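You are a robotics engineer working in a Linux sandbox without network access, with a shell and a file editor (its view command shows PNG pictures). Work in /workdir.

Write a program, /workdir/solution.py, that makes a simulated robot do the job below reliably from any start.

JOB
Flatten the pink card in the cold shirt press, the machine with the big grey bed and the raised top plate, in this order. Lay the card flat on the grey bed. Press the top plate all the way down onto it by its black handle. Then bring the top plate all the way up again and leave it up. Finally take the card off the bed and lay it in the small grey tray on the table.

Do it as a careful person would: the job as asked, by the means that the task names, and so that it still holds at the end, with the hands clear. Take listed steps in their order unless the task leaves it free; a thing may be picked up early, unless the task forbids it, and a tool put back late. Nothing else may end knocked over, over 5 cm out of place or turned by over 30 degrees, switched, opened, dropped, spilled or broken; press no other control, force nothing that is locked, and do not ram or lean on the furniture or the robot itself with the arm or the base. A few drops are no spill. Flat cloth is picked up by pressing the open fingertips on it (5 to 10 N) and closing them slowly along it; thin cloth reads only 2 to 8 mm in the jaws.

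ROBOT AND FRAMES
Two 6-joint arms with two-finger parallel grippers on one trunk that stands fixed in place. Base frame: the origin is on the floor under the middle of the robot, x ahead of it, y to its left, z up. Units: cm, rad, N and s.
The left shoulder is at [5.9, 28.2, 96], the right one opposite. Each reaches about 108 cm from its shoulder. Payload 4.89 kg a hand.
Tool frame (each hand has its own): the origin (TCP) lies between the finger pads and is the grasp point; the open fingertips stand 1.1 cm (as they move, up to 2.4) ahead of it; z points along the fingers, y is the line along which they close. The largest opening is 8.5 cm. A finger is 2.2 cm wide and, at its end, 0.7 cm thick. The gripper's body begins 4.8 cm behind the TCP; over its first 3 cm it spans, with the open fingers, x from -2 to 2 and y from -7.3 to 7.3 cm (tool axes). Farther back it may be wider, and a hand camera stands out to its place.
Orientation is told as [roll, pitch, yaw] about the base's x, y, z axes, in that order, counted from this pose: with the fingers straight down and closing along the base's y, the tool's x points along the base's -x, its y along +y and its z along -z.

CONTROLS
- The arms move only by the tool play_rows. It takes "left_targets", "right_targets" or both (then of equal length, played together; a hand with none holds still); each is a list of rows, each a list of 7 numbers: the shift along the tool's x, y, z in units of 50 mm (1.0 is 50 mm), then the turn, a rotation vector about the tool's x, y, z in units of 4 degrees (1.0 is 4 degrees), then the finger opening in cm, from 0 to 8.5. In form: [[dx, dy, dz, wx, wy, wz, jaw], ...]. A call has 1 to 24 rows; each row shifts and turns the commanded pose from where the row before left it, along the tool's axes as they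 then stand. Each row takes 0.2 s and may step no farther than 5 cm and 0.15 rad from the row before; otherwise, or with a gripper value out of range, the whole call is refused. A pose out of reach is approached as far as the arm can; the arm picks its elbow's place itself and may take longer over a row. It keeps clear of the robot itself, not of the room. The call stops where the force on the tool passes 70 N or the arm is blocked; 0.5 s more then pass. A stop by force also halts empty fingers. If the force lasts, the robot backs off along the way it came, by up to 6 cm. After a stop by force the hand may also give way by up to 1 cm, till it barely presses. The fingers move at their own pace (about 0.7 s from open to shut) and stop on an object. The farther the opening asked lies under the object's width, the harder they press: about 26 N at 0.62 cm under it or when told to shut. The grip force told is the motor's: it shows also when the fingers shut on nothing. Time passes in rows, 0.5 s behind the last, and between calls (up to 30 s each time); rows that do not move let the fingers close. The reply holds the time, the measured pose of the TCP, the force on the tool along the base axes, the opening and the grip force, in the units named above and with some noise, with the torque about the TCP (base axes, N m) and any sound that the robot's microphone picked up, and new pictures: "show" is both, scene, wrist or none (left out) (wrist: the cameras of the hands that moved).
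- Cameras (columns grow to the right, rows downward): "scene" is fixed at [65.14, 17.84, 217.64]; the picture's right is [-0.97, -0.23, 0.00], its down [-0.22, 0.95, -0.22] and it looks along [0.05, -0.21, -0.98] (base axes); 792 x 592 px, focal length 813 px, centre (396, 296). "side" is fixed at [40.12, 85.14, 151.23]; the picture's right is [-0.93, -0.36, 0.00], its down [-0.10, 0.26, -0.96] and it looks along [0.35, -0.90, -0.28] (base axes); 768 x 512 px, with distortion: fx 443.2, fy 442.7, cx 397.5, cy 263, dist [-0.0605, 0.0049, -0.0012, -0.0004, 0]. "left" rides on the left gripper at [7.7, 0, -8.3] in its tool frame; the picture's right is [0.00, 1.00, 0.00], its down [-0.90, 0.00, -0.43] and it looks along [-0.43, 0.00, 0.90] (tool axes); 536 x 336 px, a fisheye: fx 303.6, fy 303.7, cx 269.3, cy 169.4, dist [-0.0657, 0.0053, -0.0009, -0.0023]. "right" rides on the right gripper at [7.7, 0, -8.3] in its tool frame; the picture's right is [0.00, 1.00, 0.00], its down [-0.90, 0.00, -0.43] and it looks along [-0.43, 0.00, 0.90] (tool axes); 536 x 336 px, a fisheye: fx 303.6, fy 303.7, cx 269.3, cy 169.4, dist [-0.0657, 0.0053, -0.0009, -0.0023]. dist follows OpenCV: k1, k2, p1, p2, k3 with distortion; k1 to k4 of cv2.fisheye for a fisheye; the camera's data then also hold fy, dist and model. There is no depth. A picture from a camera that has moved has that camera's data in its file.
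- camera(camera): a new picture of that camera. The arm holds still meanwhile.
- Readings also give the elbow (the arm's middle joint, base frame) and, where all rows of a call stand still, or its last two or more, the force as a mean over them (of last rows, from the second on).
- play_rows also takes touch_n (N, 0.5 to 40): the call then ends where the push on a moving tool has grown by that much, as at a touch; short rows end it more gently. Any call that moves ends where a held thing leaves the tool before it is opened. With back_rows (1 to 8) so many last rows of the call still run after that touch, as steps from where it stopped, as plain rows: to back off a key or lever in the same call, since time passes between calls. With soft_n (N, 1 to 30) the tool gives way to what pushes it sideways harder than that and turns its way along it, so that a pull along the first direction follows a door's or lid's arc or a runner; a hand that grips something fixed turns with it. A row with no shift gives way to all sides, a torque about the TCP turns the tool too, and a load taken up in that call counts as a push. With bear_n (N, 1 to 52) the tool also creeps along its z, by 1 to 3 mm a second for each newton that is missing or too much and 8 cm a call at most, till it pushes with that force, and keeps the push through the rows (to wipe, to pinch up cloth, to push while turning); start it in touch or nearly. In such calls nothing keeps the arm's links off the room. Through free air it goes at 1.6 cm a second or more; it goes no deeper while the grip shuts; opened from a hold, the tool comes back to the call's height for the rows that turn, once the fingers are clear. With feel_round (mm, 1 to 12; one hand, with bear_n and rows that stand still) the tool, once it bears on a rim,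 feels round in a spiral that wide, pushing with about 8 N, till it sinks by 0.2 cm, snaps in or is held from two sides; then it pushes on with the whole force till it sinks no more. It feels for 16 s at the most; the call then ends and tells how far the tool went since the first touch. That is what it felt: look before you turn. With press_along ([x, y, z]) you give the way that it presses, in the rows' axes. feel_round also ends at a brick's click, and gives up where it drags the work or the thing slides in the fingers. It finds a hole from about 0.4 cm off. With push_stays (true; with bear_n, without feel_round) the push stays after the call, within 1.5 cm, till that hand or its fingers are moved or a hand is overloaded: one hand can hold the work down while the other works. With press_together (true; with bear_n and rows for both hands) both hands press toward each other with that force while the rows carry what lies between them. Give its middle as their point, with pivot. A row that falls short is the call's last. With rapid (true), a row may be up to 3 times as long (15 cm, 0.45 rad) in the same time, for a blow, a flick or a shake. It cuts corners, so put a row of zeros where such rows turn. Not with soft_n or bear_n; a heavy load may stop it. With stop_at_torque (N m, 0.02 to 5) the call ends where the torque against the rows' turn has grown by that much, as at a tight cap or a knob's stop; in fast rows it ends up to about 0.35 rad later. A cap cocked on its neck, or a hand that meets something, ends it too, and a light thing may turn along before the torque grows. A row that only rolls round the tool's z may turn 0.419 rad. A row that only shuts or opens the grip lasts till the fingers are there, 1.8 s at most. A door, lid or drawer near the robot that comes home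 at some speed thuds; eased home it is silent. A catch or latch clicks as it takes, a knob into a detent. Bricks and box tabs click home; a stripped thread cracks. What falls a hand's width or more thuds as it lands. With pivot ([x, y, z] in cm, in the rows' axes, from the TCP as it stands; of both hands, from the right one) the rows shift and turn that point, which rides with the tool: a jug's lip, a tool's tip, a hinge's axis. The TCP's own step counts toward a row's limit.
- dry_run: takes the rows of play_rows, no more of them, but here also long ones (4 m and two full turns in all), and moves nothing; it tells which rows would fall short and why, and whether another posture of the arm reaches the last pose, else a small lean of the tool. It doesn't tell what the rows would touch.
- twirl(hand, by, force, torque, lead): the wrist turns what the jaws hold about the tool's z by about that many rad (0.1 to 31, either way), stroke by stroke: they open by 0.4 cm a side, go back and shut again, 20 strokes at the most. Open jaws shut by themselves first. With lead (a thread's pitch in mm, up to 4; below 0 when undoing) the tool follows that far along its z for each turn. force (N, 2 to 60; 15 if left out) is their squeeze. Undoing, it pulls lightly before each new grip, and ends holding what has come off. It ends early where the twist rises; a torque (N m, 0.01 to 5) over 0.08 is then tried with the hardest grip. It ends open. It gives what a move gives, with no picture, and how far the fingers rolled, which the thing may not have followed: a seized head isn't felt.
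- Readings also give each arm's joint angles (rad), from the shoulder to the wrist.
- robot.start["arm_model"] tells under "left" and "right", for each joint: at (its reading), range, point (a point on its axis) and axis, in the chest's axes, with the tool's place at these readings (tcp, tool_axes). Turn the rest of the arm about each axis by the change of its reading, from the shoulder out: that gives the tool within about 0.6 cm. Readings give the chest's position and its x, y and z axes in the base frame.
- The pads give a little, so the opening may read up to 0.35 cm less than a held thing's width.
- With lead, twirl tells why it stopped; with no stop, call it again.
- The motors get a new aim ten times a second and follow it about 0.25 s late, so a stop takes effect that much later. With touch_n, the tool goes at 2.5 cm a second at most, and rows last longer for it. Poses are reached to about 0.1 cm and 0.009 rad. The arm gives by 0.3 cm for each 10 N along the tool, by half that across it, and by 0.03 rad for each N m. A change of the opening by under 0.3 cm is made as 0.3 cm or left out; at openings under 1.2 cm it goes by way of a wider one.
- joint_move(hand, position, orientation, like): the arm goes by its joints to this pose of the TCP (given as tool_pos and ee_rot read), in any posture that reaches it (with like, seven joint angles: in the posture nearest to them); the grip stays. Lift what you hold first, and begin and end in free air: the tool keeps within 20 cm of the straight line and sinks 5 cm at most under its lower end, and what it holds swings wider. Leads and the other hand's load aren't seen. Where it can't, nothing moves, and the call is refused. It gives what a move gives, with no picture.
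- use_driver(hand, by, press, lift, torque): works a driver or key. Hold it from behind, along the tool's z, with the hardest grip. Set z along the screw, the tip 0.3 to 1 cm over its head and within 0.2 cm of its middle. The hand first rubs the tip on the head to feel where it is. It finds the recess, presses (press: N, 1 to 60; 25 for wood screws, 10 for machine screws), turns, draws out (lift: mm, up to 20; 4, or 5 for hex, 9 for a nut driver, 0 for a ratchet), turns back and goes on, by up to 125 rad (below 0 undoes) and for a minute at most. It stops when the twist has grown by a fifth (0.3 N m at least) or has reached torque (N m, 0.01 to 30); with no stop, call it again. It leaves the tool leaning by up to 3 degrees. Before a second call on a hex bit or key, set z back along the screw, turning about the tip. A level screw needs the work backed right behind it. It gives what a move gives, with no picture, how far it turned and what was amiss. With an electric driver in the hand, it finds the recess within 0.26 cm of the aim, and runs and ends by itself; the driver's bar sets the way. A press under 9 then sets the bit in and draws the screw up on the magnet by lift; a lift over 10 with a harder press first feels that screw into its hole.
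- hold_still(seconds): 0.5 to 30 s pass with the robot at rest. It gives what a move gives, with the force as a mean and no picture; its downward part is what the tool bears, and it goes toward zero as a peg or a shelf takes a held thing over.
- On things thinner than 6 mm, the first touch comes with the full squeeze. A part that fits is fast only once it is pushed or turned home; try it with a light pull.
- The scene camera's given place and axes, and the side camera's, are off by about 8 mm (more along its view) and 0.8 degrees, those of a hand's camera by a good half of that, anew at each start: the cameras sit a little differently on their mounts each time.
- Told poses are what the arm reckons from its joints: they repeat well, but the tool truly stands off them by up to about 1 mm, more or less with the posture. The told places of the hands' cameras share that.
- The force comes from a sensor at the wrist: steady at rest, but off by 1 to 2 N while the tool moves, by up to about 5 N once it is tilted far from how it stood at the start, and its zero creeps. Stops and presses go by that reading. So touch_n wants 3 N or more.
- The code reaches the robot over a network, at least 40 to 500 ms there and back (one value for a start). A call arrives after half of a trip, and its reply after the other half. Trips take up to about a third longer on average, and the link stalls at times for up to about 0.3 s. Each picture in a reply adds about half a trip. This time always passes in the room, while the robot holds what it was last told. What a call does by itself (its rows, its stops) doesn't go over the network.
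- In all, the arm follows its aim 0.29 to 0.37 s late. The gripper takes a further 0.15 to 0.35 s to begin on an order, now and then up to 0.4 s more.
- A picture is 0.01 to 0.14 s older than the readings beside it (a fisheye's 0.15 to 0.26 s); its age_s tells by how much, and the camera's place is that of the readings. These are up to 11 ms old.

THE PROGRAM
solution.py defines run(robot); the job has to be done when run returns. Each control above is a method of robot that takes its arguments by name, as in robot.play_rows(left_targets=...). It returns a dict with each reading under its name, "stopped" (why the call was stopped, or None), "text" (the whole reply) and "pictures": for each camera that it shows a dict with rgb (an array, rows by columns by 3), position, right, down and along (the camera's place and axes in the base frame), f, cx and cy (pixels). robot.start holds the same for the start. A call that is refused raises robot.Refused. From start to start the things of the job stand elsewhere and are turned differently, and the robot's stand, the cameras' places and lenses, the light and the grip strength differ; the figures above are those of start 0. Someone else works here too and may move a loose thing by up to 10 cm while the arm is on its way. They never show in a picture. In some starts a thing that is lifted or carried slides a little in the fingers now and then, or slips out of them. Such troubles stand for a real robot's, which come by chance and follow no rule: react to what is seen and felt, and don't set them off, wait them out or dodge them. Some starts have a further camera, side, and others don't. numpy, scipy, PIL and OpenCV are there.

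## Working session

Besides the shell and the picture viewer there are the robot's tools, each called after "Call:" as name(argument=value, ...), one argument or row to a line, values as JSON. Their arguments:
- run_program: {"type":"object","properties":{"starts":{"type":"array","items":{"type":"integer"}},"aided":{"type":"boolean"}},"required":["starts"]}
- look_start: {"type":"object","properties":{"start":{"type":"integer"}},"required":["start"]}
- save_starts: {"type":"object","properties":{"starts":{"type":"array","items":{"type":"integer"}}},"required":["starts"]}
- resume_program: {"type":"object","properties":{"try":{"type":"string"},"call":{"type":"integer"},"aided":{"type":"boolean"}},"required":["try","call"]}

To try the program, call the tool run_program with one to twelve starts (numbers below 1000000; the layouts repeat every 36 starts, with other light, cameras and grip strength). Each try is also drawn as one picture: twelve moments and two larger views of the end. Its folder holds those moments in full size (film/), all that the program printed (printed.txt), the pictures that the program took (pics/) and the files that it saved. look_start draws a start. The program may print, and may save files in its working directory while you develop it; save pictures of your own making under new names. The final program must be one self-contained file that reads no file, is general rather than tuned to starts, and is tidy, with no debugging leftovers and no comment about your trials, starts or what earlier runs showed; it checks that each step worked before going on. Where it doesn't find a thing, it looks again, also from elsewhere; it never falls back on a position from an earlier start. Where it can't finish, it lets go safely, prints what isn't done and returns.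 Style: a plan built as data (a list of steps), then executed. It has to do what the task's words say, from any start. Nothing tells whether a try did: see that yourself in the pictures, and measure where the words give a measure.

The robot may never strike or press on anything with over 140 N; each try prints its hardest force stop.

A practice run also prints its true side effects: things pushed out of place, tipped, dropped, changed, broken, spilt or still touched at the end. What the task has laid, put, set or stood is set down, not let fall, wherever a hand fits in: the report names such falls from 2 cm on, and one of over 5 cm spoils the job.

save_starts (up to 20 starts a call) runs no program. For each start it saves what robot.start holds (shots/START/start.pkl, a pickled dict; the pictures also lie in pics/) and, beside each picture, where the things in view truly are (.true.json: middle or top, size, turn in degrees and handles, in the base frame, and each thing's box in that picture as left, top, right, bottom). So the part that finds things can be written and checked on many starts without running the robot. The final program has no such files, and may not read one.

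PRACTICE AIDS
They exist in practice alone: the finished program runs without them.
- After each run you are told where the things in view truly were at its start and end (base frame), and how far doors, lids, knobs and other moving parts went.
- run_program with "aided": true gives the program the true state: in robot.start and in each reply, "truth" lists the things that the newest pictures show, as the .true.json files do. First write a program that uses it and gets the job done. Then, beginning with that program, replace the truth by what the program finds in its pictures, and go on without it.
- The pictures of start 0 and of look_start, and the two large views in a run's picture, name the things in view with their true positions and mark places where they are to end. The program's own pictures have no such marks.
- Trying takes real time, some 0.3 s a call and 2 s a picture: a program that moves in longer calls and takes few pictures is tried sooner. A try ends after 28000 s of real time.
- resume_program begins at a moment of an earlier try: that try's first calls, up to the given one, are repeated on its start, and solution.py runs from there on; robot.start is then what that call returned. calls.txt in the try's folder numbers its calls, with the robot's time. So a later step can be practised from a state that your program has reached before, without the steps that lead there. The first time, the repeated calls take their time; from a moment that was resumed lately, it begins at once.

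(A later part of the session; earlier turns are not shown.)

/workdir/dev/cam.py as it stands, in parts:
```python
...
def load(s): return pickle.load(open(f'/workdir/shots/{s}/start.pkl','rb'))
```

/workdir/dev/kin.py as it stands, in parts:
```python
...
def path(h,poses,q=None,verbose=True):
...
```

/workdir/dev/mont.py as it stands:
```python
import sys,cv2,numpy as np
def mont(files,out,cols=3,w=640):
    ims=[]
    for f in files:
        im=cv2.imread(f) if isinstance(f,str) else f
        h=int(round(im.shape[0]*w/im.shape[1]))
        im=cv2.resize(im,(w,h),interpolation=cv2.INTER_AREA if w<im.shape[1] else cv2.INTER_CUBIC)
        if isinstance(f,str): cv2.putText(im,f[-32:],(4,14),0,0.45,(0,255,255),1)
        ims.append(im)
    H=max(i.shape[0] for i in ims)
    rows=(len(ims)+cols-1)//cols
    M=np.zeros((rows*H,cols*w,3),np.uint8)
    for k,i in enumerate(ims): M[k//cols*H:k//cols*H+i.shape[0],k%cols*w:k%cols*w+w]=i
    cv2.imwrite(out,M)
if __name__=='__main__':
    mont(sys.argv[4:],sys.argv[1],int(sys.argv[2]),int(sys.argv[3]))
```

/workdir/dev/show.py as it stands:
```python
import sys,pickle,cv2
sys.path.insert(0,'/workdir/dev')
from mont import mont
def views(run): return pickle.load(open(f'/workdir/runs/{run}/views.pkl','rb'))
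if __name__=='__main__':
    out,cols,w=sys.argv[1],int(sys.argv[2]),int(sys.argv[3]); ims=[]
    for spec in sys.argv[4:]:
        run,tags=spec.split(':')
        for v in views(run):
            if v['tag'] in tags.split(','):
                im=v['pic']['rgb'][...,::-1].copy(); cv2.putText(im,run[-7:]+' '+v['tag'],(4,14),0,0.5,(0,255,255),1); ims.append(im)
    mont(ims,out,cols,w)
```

```bash
cd /workdir; ls runs/010_start5 runs/009_start3; cat runs/010_start5/log.txt | cut -c1-200 | head -70; cat shots/0/pics/*scene.true.json | head -120
```

```text
runs/009_start3:
calls.txt
film
film.png
pics
printed.txt
solution.py
views.pkl

runs/010_start5:
calls.txt
film
film.png
log.txt
pics
printed.txt
solution.py
views.pkl
#1           t=1.5 r p=[ 45.16 -36.22 122.95] e=[-0.03 -0.02 -0.07] re=0.16 F=[ 0.1  0.1 -0.4] gap=8.51 g=0.1 
#2 standoff  t=6.8 l p=[ 69.54  11.   148.07] e=[ 0.04  0.   -0.03] re=0.42 F=[ 0.  -3.2  1.9] gap=6.03 g=0.0 
#4 in        t=9.6 l p=[ 88.54  13.05 141.05] e=[ 0.04  0.05 -0.05] re=0.40 F=[ 0.61 -3.5   2.73] gap=6.03 g=0.1 
#5 close     t=11.7 l p=[ 88.51  13.02 141.1 ] e=[0.01 0.02 0.  ] re=0.31 F=[ 0.63 -3.41  3.5 ] gap=2.11 g=19.9 
     | ['heard: click']
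#7           t=18.9 l p=[ 64.99  13.07 105.99] e=[0.01 0.07 0.49] re=0.39 F=[ 2.16 -3.69 12.93] gap=2.15 g=19.5 
#8           t=20.6 l p=[ 65.04  13.01 106.12] e=[-0.01  0.01 -0.02] re=0.29 F=[ 0.45 -3.79  2.5 ] gap=8.51 g=0.0 
#9           t=21.8 l p=[ 66.69  13.   108.64] e=[0.05 0.   0.03] re=0.26 F=[ 0.37 -3.59  1.96] gap=8.51 g=0.0 
!!! OFF [ 0.01 -0.73  0.1 ]
#10           t=24.1 l p=[ 66.71  13.01 108.91] e=[-0.05  0.01 -0.74] re=0.29 F=[ -3.06  -3.28 -18.43] gap=8.55 g=0.6 
!!! OFF [ 0.01 -1.47  0.2 ]
#11           t=26.2 l p=[ 66.76  13.01 108.96] e=[-0.11  0.01 -1.48] re=0.43 F=[ -9.54  -2.62 -38.16] gap=8.55 g=1.4 
!!! OFF [ 0.   -1.91  0.24]
#12           t=27.9 l p=[ 66.78  13.   108.99] e=[-0.16  0.   -1.92] re=0.82 F=[-14.22  -2.37 -47.18] gap=8.55 g=0.5 
!!! OFF [ 0.   -2.11  0.26]
#13           t=29.4 l p=[ 66.79  13.   109.03] e=[-0.19  0.   -2.12] re=0.87 F=[-15.59  -2.15 -53.81] gap=8.55 g=1.1 
!!! OFF [ 0.02 -2.26  0.28]
#14           t=30.9 l p=[ 66.81  13.02 109.07] e=[-0.2   0.02 -2.27] re=0.87 F=[-16.19  -2.06 -56.95] gap=8.55 g=0.9 
!!! OFF [ 0.02 -2.43  0.28]
#15           t=32.4 l p=[ 66.81  13.02 109.1 ] e=[-0.23  0.02 -2.44] re=0.87 F=[-16.77  -1.94 -61.38] gap=8.55 g=0.9 
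!!! OFF [ 0.   -1.84  0.17]
#16           t=33.9 l p=[ 66.86  13.   109.9 ] e=[-0.22  0.   -1.84] re=0.57 F=[-15.57  -1.77 -57.8 ] gap=8.55 g=0.7 
{"time_s": 0.0, "things": [{"name": "tape log card", "centre": [62.2, 7.9, 86.1], "size": [12.7, 7.6, 0.2], "yaw": -89.0, "tilt": 0, "foot_top_z": [86.0, 86.2], "box": [388, 381, 452, 470]}, {"name": "shirt press bed", "top": [87.0, 4.0, 95.0], "size": [35.0, 33.0], "yaw": -90.0}, {"name": "shirt press platen", "centre": [95.1, 4.0, 117.4], "handles": [[88.5, 4.0, 141.1]], "moves": "turns", "axis": [0.0, 1.0, 0.0], "pivot": [110.5, 4.0, 101.0], "now": 55.0, "shut_open": [0.0, 55.0], "box": [76, 155, 301, 482]}, {"name": "blank badge tray", "top": [63.0, -15.0, 86.3], "size": [14.2, 8.2], "yaw": -90.0}, {"name": "old notes cassette", "centre": [64.0, -32.0, 86.4], "size": [10.0, 6.4, 0.9], "yaw": -85.0, "tilt": 0, "foot_top_z": [86.0, 86.9], "box": [442, 160, 487, 222]}, {"name": "blank badge tray", "centre": [63.0, -15.0, 87.0], "size": [15.0, 9.0, 2.0], "yaw": -90.0, "tilt": 0, "foot_top_z": [86.0, 88.0], "box": [411, 236, 485, 337]}, {"name": "badge press lever", "centre": [92.5, -36.0, 126.8], "handles": [[90.2, -36.0, 132.0]], "moves": "turns", "axis": [0.0, -1.0, 0.0], "pivot": [100.0, -36.0, 109.0], "now": -0.0, "shut_open": [0.0, 60.0], "box": [239, 0, 284, 57]}, {"name": "scrap tape reel", "centre": [66.0, -49.0, 86.5], "size": [17.8, 17.8, 1.0], "yaw": 15.0, "tilt": 0, "foot_top_z": [86.0, 87.0], "box": [424, 50, 527, 147]}]}
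```

View /workdir/start0/pics/000_side.png

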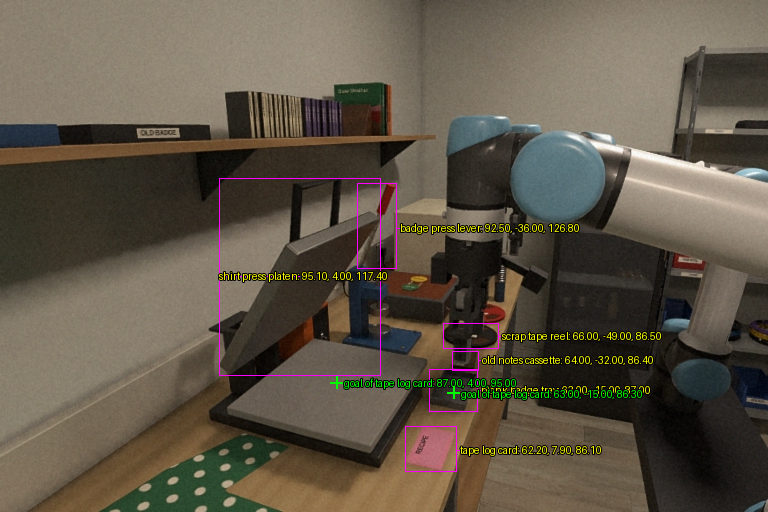

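View /workdir/start0/pics/000_scene.png

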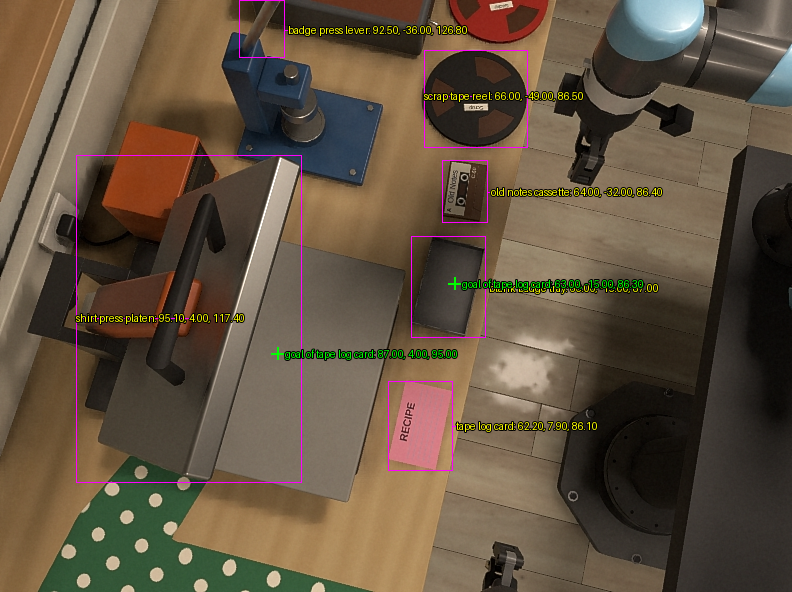

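```bash
cd /workdir; cut -c1-190 runs/009_start3/printed.txt | grep -v "^#.* look" | head -130
```

```text
#2 park      t=6.2 r p=[ 48.01 -30.05 104.06] e=[ 0.01 -0.05  0.06] re=0.15 F=[-1.2  0.3  1.8] gap=2.97 g=0.1 
#3 survey    t=8.4 l p=[ 64.21  15.11 116.13] e=[ 0.01 -0.09  0.03] re=0.11 F=[ 0.1 -0.1  0.1] gap=8.5 g=0.0 
#5           t=11.8 l p=[ 63.21  17.12 102.04] e=[ 0.01 -0.08 -0.06] re=0.18 F=[ 0.4 -0.5  0.6] gap=8.5 g=0.0 
#7           t=15.2 l p=[ 57.25  15.18 100.1 ] e=[ 0.05 -0.02  0.  ] re=0.21 F=[ 0.8 -0.8 -0.6] gap=8.5 g=0.0 
#9           t=18.8 l p=[ 63.25  13.07 102.05] e=[ 0.05 -0.13 -0.05] re=0.29 F=[ 0.4 -0.4 -0.2] gap=8.5 g=0.1 
#11           t=22.2 l p=[ 59.25  15.12 100.15] e=[ 0.05 -0.08  0.05] re=0.24 F=[ 1.3 -0.5  0.1] gap=8.5 g=0.0 
#13           t=25.9 l p=[ 67.99  14.98 117.05] e=[-0.01 -0.02  0.05] re=0.26 F=[ 0.8 -0.2  0. ] gap=8.5 g=0.0 
#14           t=26.9 l p=[ 73.96  14.93 117.  ] e=[-0.04 -0.07  0.  ] re=0.33 F=[ 0.5 -0.5  0.1] gap=8.5 g=0.0 
#17           t=33.9 l p=[ 74.01   2.97 117.07] e=[ 0.01 -0.03  0.07] re=0.17 F=[ 1.1  0.  -0.7] gap=8.5 g=0.0 
#19           t=37.6 l p=[ 61.99   8.95 117.08] e=[-0.01 -0.05  0.08] re=0.11 F=[ 0.8 -0.6 -0.6] gap=8.5 g=0.1 
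#20           t=39.7 l p=[ 59.27  15.17 100.17] e=[ 0.07 -0.03  0.07] re=0.18 F=[ 1.6 -0.4  0.1] gap=8.5 g=0.0 
#22           t=41.8 l p=[61.18 15.17 94.11] e=[-0.02 -0.03  0.11] re=0.28 F=[1.2 0.  0.3] gap=2.97 g=0.1 
#23 hover     t=42.9 l p=[61.19 15.14 90.28] e=[-0.01 -0.06  0.08] re=0.28 F=[ 1.3  0.1 -0.1] gap=2.97 g=0.0 
#25 touch     t=45.0 l p=[61.2  15.13 88.62] e=[ 0.   -0.07  0.  ] re=0.28 F=[-0.5 -0.1  3.9] gap=3.01 g=0.1 touch
#26           t=46.3 l p=[61.2  15.13 88.6 ] e=[ 0.   -0.07  0.18] re=0.20 F=[-0.14  0.    5.08] gap=3.01 g=0.5 
#27 drag      t=48.6 l p=[60.85 10.07 88.58] e=[0.05 0.07 0.18] re=0.16 F=[1.3 1.7 4.1] gap=3.01 g=0.2 
#28           t=49.6 l p=[60.83  9.93 90.35] e=[ 0.03 -0.07 -0.05] re=0.28 F=[ 0.7  0.1 -0.5] gap=3.01 g=0.0 
#29           t=51.1 l p=[60.8   9.93 94.41] e=[ 0.   -0.07  0.01] re=0.13 F=[ 0.63 -0.41 -0.17] gap=8.47 g=0.0 
#31           t=53.7 l p=[60.91 11.12 92.06] e=[ 0.01 -0.08 -0.04] re=0.15 F=[ 0.9 -0.6  0.2] gap=8.47 g=0.0 
#32 hover     t=54.8 l p=[60.92 11.09 88.84] e=[ 0.02 -0.11 -0.06] re=0.21 F=[ 0.5 -0.7  0.4] gap=8.47 g=0.1 
#34 touch     t=56.8 l p=[60.97 11.09 87.1 ] e=[ 0.07 -0.11  0.  ] re=0.21 F=[0.9 0.  0.5] gap=8.5 g=0.1 touch
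#35           t=58.0 l p=[60.98 11.1  87.08] e=[ 0.08 -0.1   0.12] re=0.24 F=[ 1.17 -1.17  2.98] gap=8.5 g=1.1 
#36 cage      t=60.9 l p=[60.96 11.12 87.08] e=[ 0.06 -0.08  0.12] re=0.12 F=[ 0.6 -0.3  3.2] gap=8.5 g=1.1 
#37 push      t=64.6 l p=[56.71 11.12 87.04] e=[ 0.06 -0.08  0.12] re=0.46 F=[2.7 0.3 3.1] gap=8.5 g=0.7 
#38 up        t=66.1 l p=[57.04 11.15 89.91] e=[-0.01 -0.05 -0.01] re=0.16 F=[ 0.6 -0.2 -0.1] gap=8.47 g=0.1 
#39           t=67.8 l p=[ 59.99  15.18 103.99] e=[-0.01 -0.02 -0.01] re=0.16 F=[ 1.   0.  -0.3] gap=8.47 g=0.1 
#41           t=69.2 l p=[ 60.97  18.17 109.99] e=[-0.03 -0.03 -0.01] re=0.16 F=[ 0.9 -0.7 -0.6] gap=8.47 g=0.1 
#42 pregrip   t=73.3 r p=[49.02 11.27 86.26] e=[0.02 0.07 0.11] re=0.29 F=[-1.5 -0.3  2.9] gap=2.97 g=0.0 
#44 in        t=75.8 r p=[53.15 11.21 86.28] e=[0.   0.01 0.13] re=0.34 F=[-1.7  0.1  3.2] gap=2.97 g=0.0 
#45 close     t=77.3 r p=[53.15 11.21 86.27] e=[0.   0.01 0.12] re=0.34 F=[-1.65  0.    3.28] gap=0.24 g=15.9 
#47 lift      t=80.2 r p=[ 59.11  11.18 100.7 ] e=[ 0.01 -0.03  0.16] re=0.19 F=[-1.4  0.   1.9] gap=0.24 g=15.7 
#49           t=82.0 l p=[ 71.93  19.99 117.06] e=[-0.07 -0.01  0.06] re=0.16 F=[ 0.8 -1.   0.5] gap=8.47 g=0.2 
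#50 carry     t=84.6 r p=[ 75.1    8.94 100.14] e=[ 0.   -0.07  0.1 ] re=0.18 F=[-0.9 -0.1  1.9] gap=0.24 g=16.4 
#52 down      t=87.3 r p=[75.06  8.98 98.16] e=[-0.04 -0.03  0.  ] re=0.38 F=[-0.8  0.2  2.6] gap=0.24 g=16.4 touch
#54 open      t=89.1 r p=[75.06  8.98 98.17] e=[-0.04 -0.03  0.01] re=0.36 F=[-0.75  0.13  2.15] gap=1.4 g=0.0 
#55 out       t=91.4 r p=[71.97  8.96 99.65] e=[ 0.04 -0.04  0.01] re=0.36 F=[-0.8 -0.1  1.4] gap=1.4 g=0.0 
#56 park      t=96.0 r p=[ 47.95 -29.99 103.95] e=[-0.05  0.01 -0.05] re=0.43 F=[-0.8 -0.1  2.1] gap=1.4 g=0.1 
#57           t=97.5 l p=[ 74.92  13.03 111.  ] e=[-0.08  0.03  0.  ] re=0.17 F=[ 0.1 -0.5  0.3] gap=8.47 g=0.1 
#59           t=101.2 l p=[ 75.02   9.03 111.02] e=[0.02 0.03 0.02] re=0.35 F=[-0.1 -0.2  0.1] gap=8.47 g=0.0 
#62 standoff  t=107.8 l p=[ 69.43  11.02 148.15] e=[-0.07  0.02  0.05] re=0.16 F=[ 0.9 -0.3 -2.1] gap=5.98 g=0.0 
#64           t=109.6 l p=[ 81.58  13.09 142.58] e=[-0.07  0.09  0.02] re=0.17 F=[ 0.7 -0.6 -2.2] gap=5.98 g=0.0 
#66 in        t=113.2 l p=[ 88.42  13.12 141.08] e=[-0.08  0.12 -0.02] re=0.19 F=[ 1.4 -0.2 -2. ] gap=5.98 g=0.0 
#67 close     t=115.2 l p=[ 88.42  13.13 141.19] e=[-0.08  0.13  0.09] re=0.17 F=[ 1.72 -0.5  -1.14] gap=2.17 g=22.2 
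#69 arc       t=119.0 l p=[ 72.46  13.11 127.13] e=[-0.23  0.11  0.39] re=0.54 F=[-1.14  0.43  3.21] gap=2.17 g=21.8 
       angle 28.24 radius 46.15 Ft 2.9 Fr 5.0
#70 arc       t=122.9 l p=[ 65.07  13.1  107.76] e=[-0.16  0.1   0.2 ] re=0.36 F=[-1.46  0.81  0.76] gap=2.17 g=21.3 
       angle 2.21 radius 45.93 Ft 2.3 Fr 3.2
     | ['heard: click']
#71 arc0.3    t=124.3 l p=[ 64.92  13.11 106.23] e=[-0.14  0.11  0.01] re=0.26 F=[-0.13  0.75 -2.78] gap=2.17 g=22.2 
       angle 0.30 radius 45.88 Ft -0.9 Fr 1.4
#72 arc-0.6   t=125.6 l p=[ 64.93  13.11 106.22] e=[-0.05  0.11  0.72] re=0.30 F=[ 3.15 -0.14 10.53] gap=2.17 g=21.9 
       angle 0.28 radius 45.87 Ft 12.6 Fr -0.3
#74 arc       t=128.0 l p=[ 64.97  13.1  106.23] e=[0. 0. 0.] re=0.00 F=[-10.12   3.14 -47.47] gap=2.17 g=22.1 stopped in row 8 (left hand): the held thing left the tool; the commanded pose 
       angle 0.30 radius 45.83 Ft -46.5 Fr 6.3
#75 arc       t=130.2 l p=[ 65.57  13.08 110.69] e=[0. 0. 0.] re=0.00 F=[ 0.1  1.2 -2.3] gap=2.17 g=22.2 stopped in row 4 (left hand): the held thing left the tool; the commanded pose is now
       angle 5.92 radius 45.96 Ft -0.6 Fr 1.2
#76 arc       t=135.1 l p=[ 86.79  12.87 139.84] e=[-0.32 -0.13 -0.47] re=0.45 F=[-15.13   2.48 -26.7 ] gap=2.13 g=21.6 
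       angle 52.35 radius 45.51 Ft -27.0 Fr -12.5
#77 arc54.5   t=136.4 l p=[ 87.78  12.87 140.42] e=[-0.37 -0.13 -0.49] re=0.44 F=[-15.56   2.45 -26.79] gap=2.13 g=21.9 
       angle 53.79 radius 45.50 Ft -27.1 Fr -13.0
#78 arc55.3   t=137.7 l p=[ 88.34  12.89 140.77] e=[-0.37 -0.11 -0.44] re=0.44 F=[-16.6    1.94 -25.19] gap=2.13 g=21.9 
       angle 54.62 radius 45.53 Ft -27.0 Fr -11.5
#79 arc55.8   t=139.0 l p=[ 88.73  12.89 140.97] e=[-0.33 -0.11 -0.43] re=0.44 F=[-15.92   1.62 -25.6 ] gap=2.13 g=22.0 
       angle 55.17 radius 45.51 Ft -26.5 Fr -12.4
#80 arc56.3   t=140.3 l p=[ 88.96  12.87 141.08] e=[-0.46 -0.13 -0.51] re=0.45 F=[-19.44   2.38 -28.38] gap=2.13 g=21.7 
       angle 55.50 radius 45.50 Ft -30.8 Fr -13.4
#81 arc56.8   t=141.7 l p=[ 89.8   12.79 140.91] e=[ 0.03 -0.21 -0.86] re=0.19 F=[-15.83   1.6  -32.38] gap=2.45 g=16.9 
       angle 56.34 radius 44.96 Ft -29.3 Fr -19.0
!!! OFF [-0.21 -0.82  0.18]
#82 open      t=144.4 l p=[ 89.78  12.79 140.93] e=[ 0.01 -0.21 -0.84] re=0.19 F=[ 1.79 -0.04 -2.61] gap=5.95 g=0.1 
#83           t=145.8 l p=[ 82.96  12.91 143.15] e=[ 0.04 -0.09 -0.08] re=0.16 F=[ 1.2  0.  -2.1] gap=5.95 g=0.0 
#85           t=147.6 l p=[ 69.54  10.92 148.08] e=[ 0.04 -0.08 -0.02] re=0.21 F=[ 1.2 -0.1 -2.2] gap=5.95 g=0.1 
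#87           t=152.1 l p=[ 75.01  12.97 111.01] e=[ 0.01 -0.03  0.01] re=0.34 F=[ 0.1 -0.3  0.3] gap=8.5 g=0.0 
#89           t=153.8 l p=[ 77.91   8.89 101.07] e=[ 0.01 -0.11 -0.03] re=0.24 F=[ 0.8 -0.2  0.6] gap=8.5 g=0.1 
#90 hover     t=154.9 l p=[77.88  8.97 97.94] e=[-0.02 -0.03  0.04] re=0.20 F=[ 0.1 -0.3  0.8] gap=8.5 g=0.0 
#92 touch     t=156.9 l p=[77.9   8.96 96.09] e=[ 0.   -0.04  0.  ] re=0.17 F=[ 0.  -0.3  0.6] gap=8.5 g=0.0 touch
#93           t=158.1 l p=[77.9   8.96 96.09] e=[ 0.   -0.04  0.12] re=0.12 F=[-0.02  0.01  3.17] gap=8.5 g=0.1 
#94 push      t=162.8 l p=[70.75  8.97 96.06] e=[ 0.1  -0.03  0.12] re=0.59 F=[ 3.  -0.5  3.7] gap=8.5 g=0.3 
#95 up        t=164.3 l p=[71.06  8.96 98.84] e=[ 0.01 -0.04 -0.1 ] re=0.13 F=[ 0.5 -0.3 -0.8] gap=8.5 g=0.0 
#96           t=166.0 l p=[ 74.03  12.95 112.92] e=[ 0.03 -0.05 -0.08] re=0.13 F=[ 0.8 -0.5  0.1] gap=8.5 g=0.0 
#98           t=167.4 l p=[ 75.04  15.91 118.89] e=[ 0.04 -0.09 -0.11] re=0.17 F=[ 0.8  0.  -0.1] gap=8.5 g=0.0 
#99 pregrip   t=171.8 r p=[62.79  9.15 95.22] e=[-0.21  0.15  0.07] re=0.34 F=[-2.   0.7  2.7] gap=3.01 g=0.1 
#101 in        t=174.4 r p=[66.89  9.1  95.27] e=[-0.26  0.1   0.12] re=0.27 F=[-1.7  0.1  2.8] gap=3.01 g=0.0 
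#102 close     t=175.9 r p=[66.89  9.1  95.26] e=[-0.26  0.1   0.11] re=0.33 F=[-1.66  0.09  2.86] gap=0.24 g=16.5 
#104           t=178.5 l p=[ 63.01  -4.07 112.22] e=[ 0.01 -0.07 -0.08] re=0.17 F=[ 1.2 -0.3  0.3] gap=8.5 g=0.0 
#106 carry     t=183.2 r p=[56.48 -9.77 93.81] e=[-0.24  0.13  0.01] re=0.24 F=[-0.8 -0.2  1.5] gap=0.24 g=16.3 
#107           t=184.5 l p=[ 63.04  -6.05 106.23] e=[ 0.04 -0.05 -0.07] re=0.17 F=[0.3 0.1 0.6] gap=8.5 g=0.1 
slid [ 0.06 -0.03  0.1 ]
#109 into      t=187.6 r p=[60.02 -9.71 91.03] e=[-0.15  0.19  0.03] re=0.24 F=[-1.1 -0.4  1.5] gap=0.24 g=15.8 
#111 down      t=189.6 r p=[59.96 -9.71 90.24] e=[-0.21  0.19  0.  ] re=0.17 F=[-1.3  0.5  2.7] gap=0.24 g=16.2 touch
#113 open      t=191.1 r p=[59.96 -9.74 90.16] e=[-0.21  0.16 -0.08] re=0.38 F=[-1.2   0.01  1.94] gap=1.4 g=0.0 
#115 out       t=193.5 r p=[56.95 -9.75 92.  ] e=[-0.19  0.16  0.  ] re=0.38 F=[-1.2  0.2  1.5] gap=1.4 g=0.1 
#116 park      t=196.6 r p=[ 47.9  -29.97 103.96] e=[-0.1   0.03 -0.04] re=0.57 F=[-1.5  0.6  2. ] gap=1.4 g=0.1 
```

View /workdir/runs/009_start3/film.png

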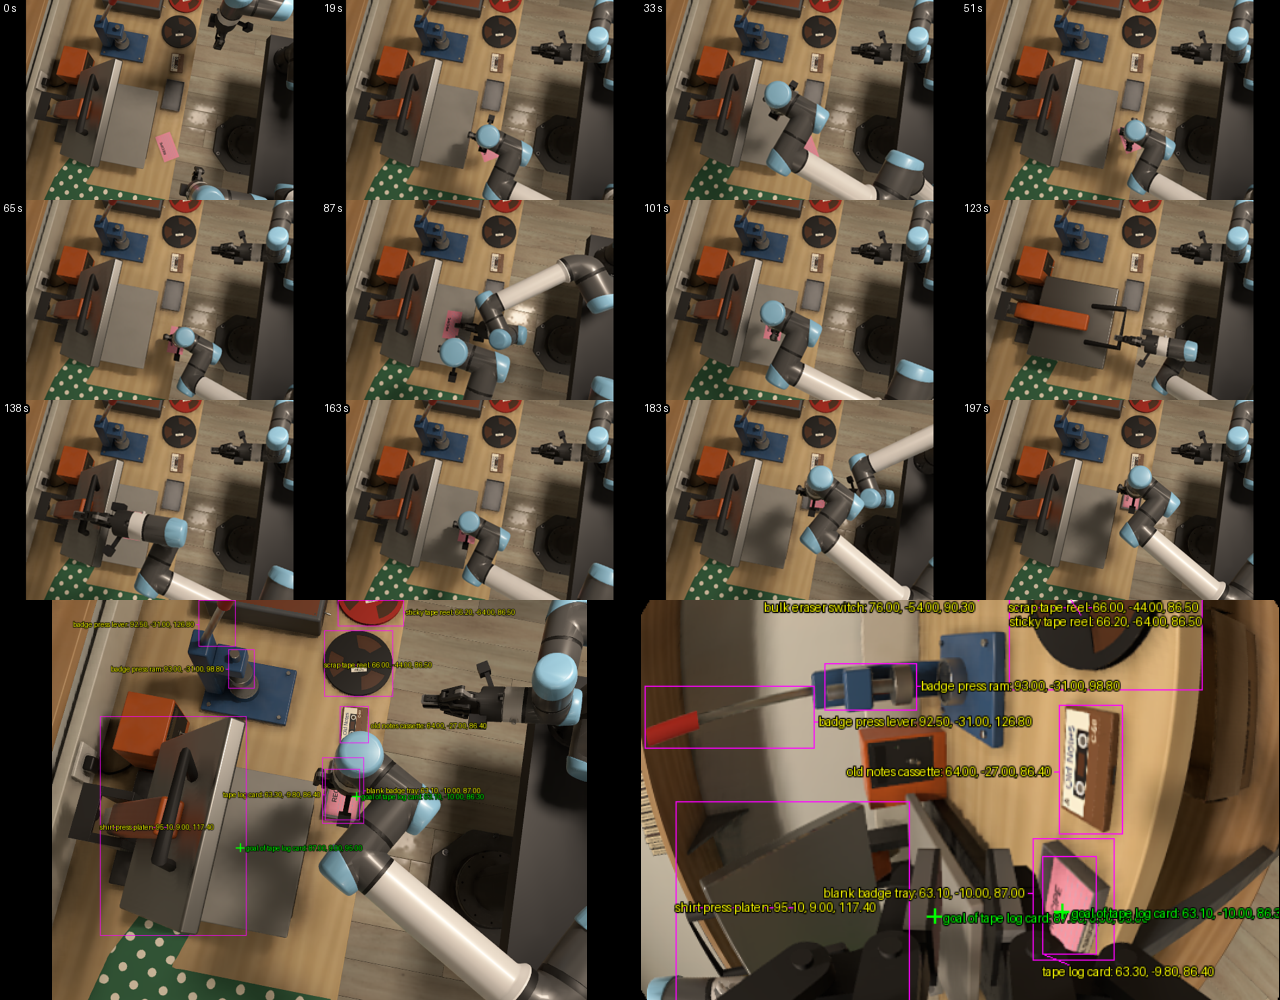

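```bash
cd /workdir; cat runs/*/printed.txt runs/*/log.txt | grep -oE "(stopped in row|\| \[).*" | sed -E 's/[0-9]+(\.[0-9]+)?/N/g' | sort | uniq -c | sort -rn | cut -c1-520; head -c 1500 runs/009_start3/calls.txt
```

```text
    100 | ['stops so far: N, the hardest at N N']
     54 | ["left joints allow a turn about the tool's z of: [N, -N]"]
     40 stopped in row N (left hand): the force on the tool passed its limit at N N (the readings are from after the stop); the commanded pose is now the measured one
     38 | ['hardest press of base, trunk or arm so far: N N', 'stops so far: N']
     31 | ['hardest press of base, trunk or arm so far: N N', 'stops so far: N, the hardest at N N']
     19 | ["right joints allow a turn about the tool's z of: [N, -N]"]
     14 | ['heard: click']
     10 stopped in row N (left hand): the held thing left the tool; the commanded pose is now the measured one
      9 | ['heard: click', 'stops so far: N, the hardest at N N']
      8 stopped in row N (left hand): the force on the tool changed by as much as was asked; the c
      7 | ['stops so far: N']
      6 | ['left hand out of reach, approached as far as the arm can: row N (row N: joint N at its end (N is at the shoulder); short by N cm and N rad)']
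      4 | ['the left wrist leant on something, up to N N', 'stops so far: N']
      3 stopped in row N (left hand): the force on the tool passed its limit a
      3 stopped in row N (left hand): the arm was blocked; the commanded pose is now the measured one
      2 | ['right hand out of reach, approached as far as the arm can: row N (row N: the arm would meet the other arm; short by N cm and N rad)']
      2 stopped in row N (left hand): the force on the tool changed by as much as was asked; the commanded pose now lies on the row's line, as far along as the tool got
      1 | ['the right forearm leant on something, up to N N', 'hardest press of base, trunk or arm so far: N N', 'stops so far: N, the hardest at N N']
      1 | ['the left wrist leant on something, up to N N', 'hardest press of base, trunk or arm so far: N N', 'stops so far: N']
      1 | ['right hand out of reach, approached as far as the arm can: row N (row N: the arm would meet the other arm; short by N cm and N rad)', 'stops so far: N, the hardest at N N']
      1 | ['left hand out of reach, approached as far as the arm can: row N (row N: the arm would meet the other arm; short by N cm and N rad)']
      1 | ['heard: click', 'hardest press of base, trunk or arm so far: N N', 'stops so far: N']
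      1 | ["left joints allow a turn about the tool's z of: [N, -N]", 'heard: click']
      1 stopped in row N (right hand): the force on the tool passed its limit at N N (the readings are from after the stop); the commanded pose is now the measured one
      1 stopped in row N (right hand): the force on the tool changed by as much as was asked; the 
      1 stopped in row N (right hand): the arm was blocked (forearm on something outside); the commanded pose is now the measured one
      1 stopped in row N (left hand): the held thing left the tool; the commanded pose is now the 
      1 stopped in row N (left hand): the force on the tool changed by as much as was asked; the 
1 4.3 s joint_move
2 6.2 s play_rows
3 8.4 s play_rows
4 8.4 s camera
5 11.8 s play_rows
6 11.9 s camera
7 15.2 s play_rows
8 15.4 s camera
9 18.8 s play_rows
10 18.9 s camera
11 22.2 s play_rows
12 22.3 s camera
13 25.9 s play_rows
14 26.9 s play_rows
15 27.0 s camera
16 32.6 s play_rows
17 33.9 s play_rows
18 34.0 s camera
19 37.6 s play_rows
20 39.7 s play_rows
21 39.8 s camera
22 41.8 s play_rows
23 42.9 s play_rows
24 43.0 s camera
25 45.0 s play_rows
26 46.3 s play_rows
27 48.6 s play_rows
28 49.6 s play_rows
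29 51.1 s play_rows
30 51.2 s camera
31 53.7 s play_rows
32 54.8 s play_rows
33 54.9 s camera
34 56.8 s play_rows
35 58.0 s play_rows
36 60.9 s play_rows
37 64.6 s play_rows
38 66.1 s play_rows
39 67.8 s play_rows
40 67.9 s camera
41 69.2 s play_rows
42 73.3 s play_rows
43 73.4 s camera
44 75.8 s play_rows
45 77.3 s play_rows
46 77.4 s camera
47 80.2 s play_rows
48 80.3 s camera
49 82.0 s play_rows
50 84.6 s play_rows
51 84.7 s camera
52 87.3 s play_rows
53 87.4 s camera
54 89.1 s play_rows
55 91.4 s play_rows
56 96.0 s play_rows
57 97.5 s play_rows
58 97.6 s camera
59 101.2 s play_rows
60 101.3 s camera
61 106.8 s play_rows
62 107.8 s play_rows
63 107.8 s camera
64 109.6 s play_rows
65 109.7 s camera
66 113.2 s play_rows
67 115.2 s play_rows
68 115.2 s camera
69 119.0 s play_rows
70 122.9 s play_rows
71 124.3 s play_rows
72 125.6 s play_rows
73 125.7 s camera
74 128.0 s play_rows
75 130.2 s play_rows
76 135.1 s play_rows
77 136.4 s play_rows
78 137.7 s play_rows
7
```

```bash
cd /workdir; python3 - <<'E'
import sys; sys.path.insert(0,'dev')
from show import views
V=views('009_start3'); print([v['tag'] for v in V]); print({k:(v if not hasattr(v,'shape') else v.shape) for k,v in V[0]['pic'].items()})
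import json,glob
for s in range(36):
    f=glob.glob(f'shots/{s}/pics/*scene.true.json')[0]; d=json.load(open(f))['things']
    c=[t for t in d if t['name']=='tape log card']; b=[t for t in d if t['name']=='shirt press bed']; t=[t for t in d if t['name']=='blank badge tray']
    print(s,c[0]['centre'] if c else None,c[0]['yaw'] if c else None,b[0]['top'] if b else None,t[0].get('top') if t else None, t[0]['yaw'] if t else None, end=' | ' if s%2==0 else '\n')
E
python3 dev/show.py dev/m1.png 4 400 009_start3:survey0,survey1,survey2,survey3,hover_drag,hover_cage,at_edge,pregrip,gripped,over_bed,on_bed,handle0,shut,tray0,over_tray,in_tray
```

```text
['survey0', 'survey1', 'survey2', 'survey3', 'survey4', 'bed0', 'bed1', 'survey5', 'hover_drag', 'dragged', 'hover_cage', 'at_edge', 'pregrip', 'gripped', 'lifted', 'over_bed', 'down_bed', 'on_bed', 'on_bed2', 'handle0', 'handle1', 'handle2', 'shut', 'handle3', 'handle4', 'on_bed3', 'hover_cage', 'at_edge', 'pregrip', 'gripped', 'tray0', 'over_tray', 'into_tray', 'down_tray', 'open_tray', 'in_tray', 'end']
{'position': (3,), 'right': (3,), 'down': (3,), 'along': (3,), 'f': 303.6, 'cx': 269.3, 'cy': 169.4, 'fy': 303.7, 'dist': (4,), 'model': 'fisheye', 'age_s': 0.212, 'rgb': (336, 536, 3)}
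0 [62.2, 7.9, 86.1] -89.0 [87.0, 4.0, 95.0] [63.0, -15.0, 86.3] -90.0 | 1 [64.0, 4.7, 86.1] 108.0 [87.0, 4.0, 95.0] [63.0, -15.0, 86.3] -90.0
2 [62.5, 8.1, 86.1] -10.0 [87.0, -1.0, 95.0] [63.0, -20.0, 86.3] -90.0 | 3 [61.2, 15.2, 86.1] -59.0 [87.0, 9.0, 95.0] [63.0, -10.0, 86.3] -90.0
4 [64.5, 8.4, 86.1] 79.0 [87.0, 4.0, 95.0] [63.0, -15.0, 86.3] -90.0 | 5 [61.2, 15.5, 86.1] 133.0 [87.0, 9.0, 95.0] [63.0, -10.0, 86.3] -90.0
6 [61.2, 10.7, 86.1] 172.0 [87.0, 4.0, 95.0] [63.0, -15.0, 86.3] -90.0 | 7 [61.6, 5.9, 86.1] -20.0 [87.0, -1.0, 95.0] [63.0, -20.0, 86.3] -90.0
8 [62.0, 17.5, 86.1] 5.0 [87.0, 9.0, 95.0] [63.0, -10.0, 86.3] -90.0 | 9 [63.0, 16.2, 86.1] -126.0 [87.0, 9.0, 95.0] [63.0, -10.0, 86.3] -90.0
10 [63.2, 15.3, 86.1] 89.0 [87.0, 9.0, 95.0] [63.0, -10.0, 86.3] -90.0 | 11 [63.6, 8.1, 86.1] -100.0 [87.0, 9.0, 95.0] [63.0, -10.0, 86.3] -90.0
12 [62.5, -4.5, 86.1] 17.0 [87.0, -1.0, 95.0] [63.0, -20.0, 86.3] -90.0 | 13 [61.7, 3.7, 86.1] -49.0 [87.0, -1.0, 95.0] [63.0, -20.0, 86.3] -90.0
14 [62.1, 9.1, 86.1] 47.0 [87.0, 4.0, 95.0] [63.0, -15.0, 86.3] -90.0 | 15 [62.4, -3.6, 86.1] -141.0 [87.0, -1.0, 95.0] [63.0, -20.0, 86.3] -90.0
16 [63.4, -0.5, 86.1] -68.0 [87.0, -1.0, 95.0] [63.0, -20.0, 86.3] -90.0 | 17 [62.4, 2.6, 86.1] -153.0 [87.0, -1.0, 95.0] [63.0, -20.0, 86.3] -90.0
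18 [59.3, -3.7, 86.1] 82.0 [87.0, -1.0, 95.0] [63.0, -20.0, 86.3] -90.0 | 19 [68.3, 11.8, 86.1] 57.0 [92.0, 9.0, 95.0] [68.0, -10.0, 86.3] -90.0
20 [61.6, -3.2, 86.1] 57.0 [87.0, -1.0, 95.0] [63.0, -20.0, 86.3] -90.0 | 21 [62.8, 0.7, 86.1] -134.0 [87.0, -1.0, 95.0] [63.0, -20.0, 86.3] -90.0
22 [63.9, 11.6, 86.1] -90.0 [87.0, 9.0, 95.0] [63.0, -10.0, 86.3] -90.0 | 23 [62.4, 12.9, 86.1] 152.0 [87.0, 9.0, 95.0] [63.0, -10.0, 86.3] -90.0
24 [61.5, 2.3, 86.1] -122.0 [87.0, 4.0, 95.0] [63.0, -15.0, 86.3] -90.0 | 25 [61.9, 2.4, 86.1] -29.0 [87.0, 4.0, 95.0] [63.0, -15.0, 86.3] -90.0
26 [62.2, 10.6, 86.1] 17.0 [87.0, 4.0, 95.0] [63.0, -15.0, 86.3] -90.0 | 27 [61.7, -5.7, 86.1] 179.0 [87.0, -1.0, 95.0] [63.0, -20.0, 86.3] -90.0
28 [63.6, 10.4, 86.1] -111.0 [87.0, 4.0, 95.0] [63.0, -15.0, 86.3] -90.0 | 29 [61.8, 7.5, 86.1] 170.0 [87.0, -1.0, 95.0] [63.0, -20.0, 86.3] -90.0
30 [60.1, -3.8, 86.1] 80.0 [87.0, -1.0, 95.0] [63.0, -20.0, 86.3] -90.0 | 31 [63.6, 0.6, 86.1] 0.0 [87.0, 4.0, 95.0] [63.0, -15.0, 86.3] -90.0
32 [60.9, 7.1, 86.1] 61.0 [87.0, 4.0, 95.0] [63.0, -15.0, 86.3] -90.0 | 33 [64.5, 10.8, 86.1] -80.0 [87.0, 9.0, 95.0] [63.0, -10.0, 86.3] -90.0
34 [62.2, -2.7, 86.1] 83.0 [87.0, -1.0, 95.0] [63.0, -20.0, 86.3] -90.0 | 35 [61.1, 12.1, 86.1] 123.0 [87.0, 9.0, 95.0] [63.0, -10.0, 86.3] -90.0
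```

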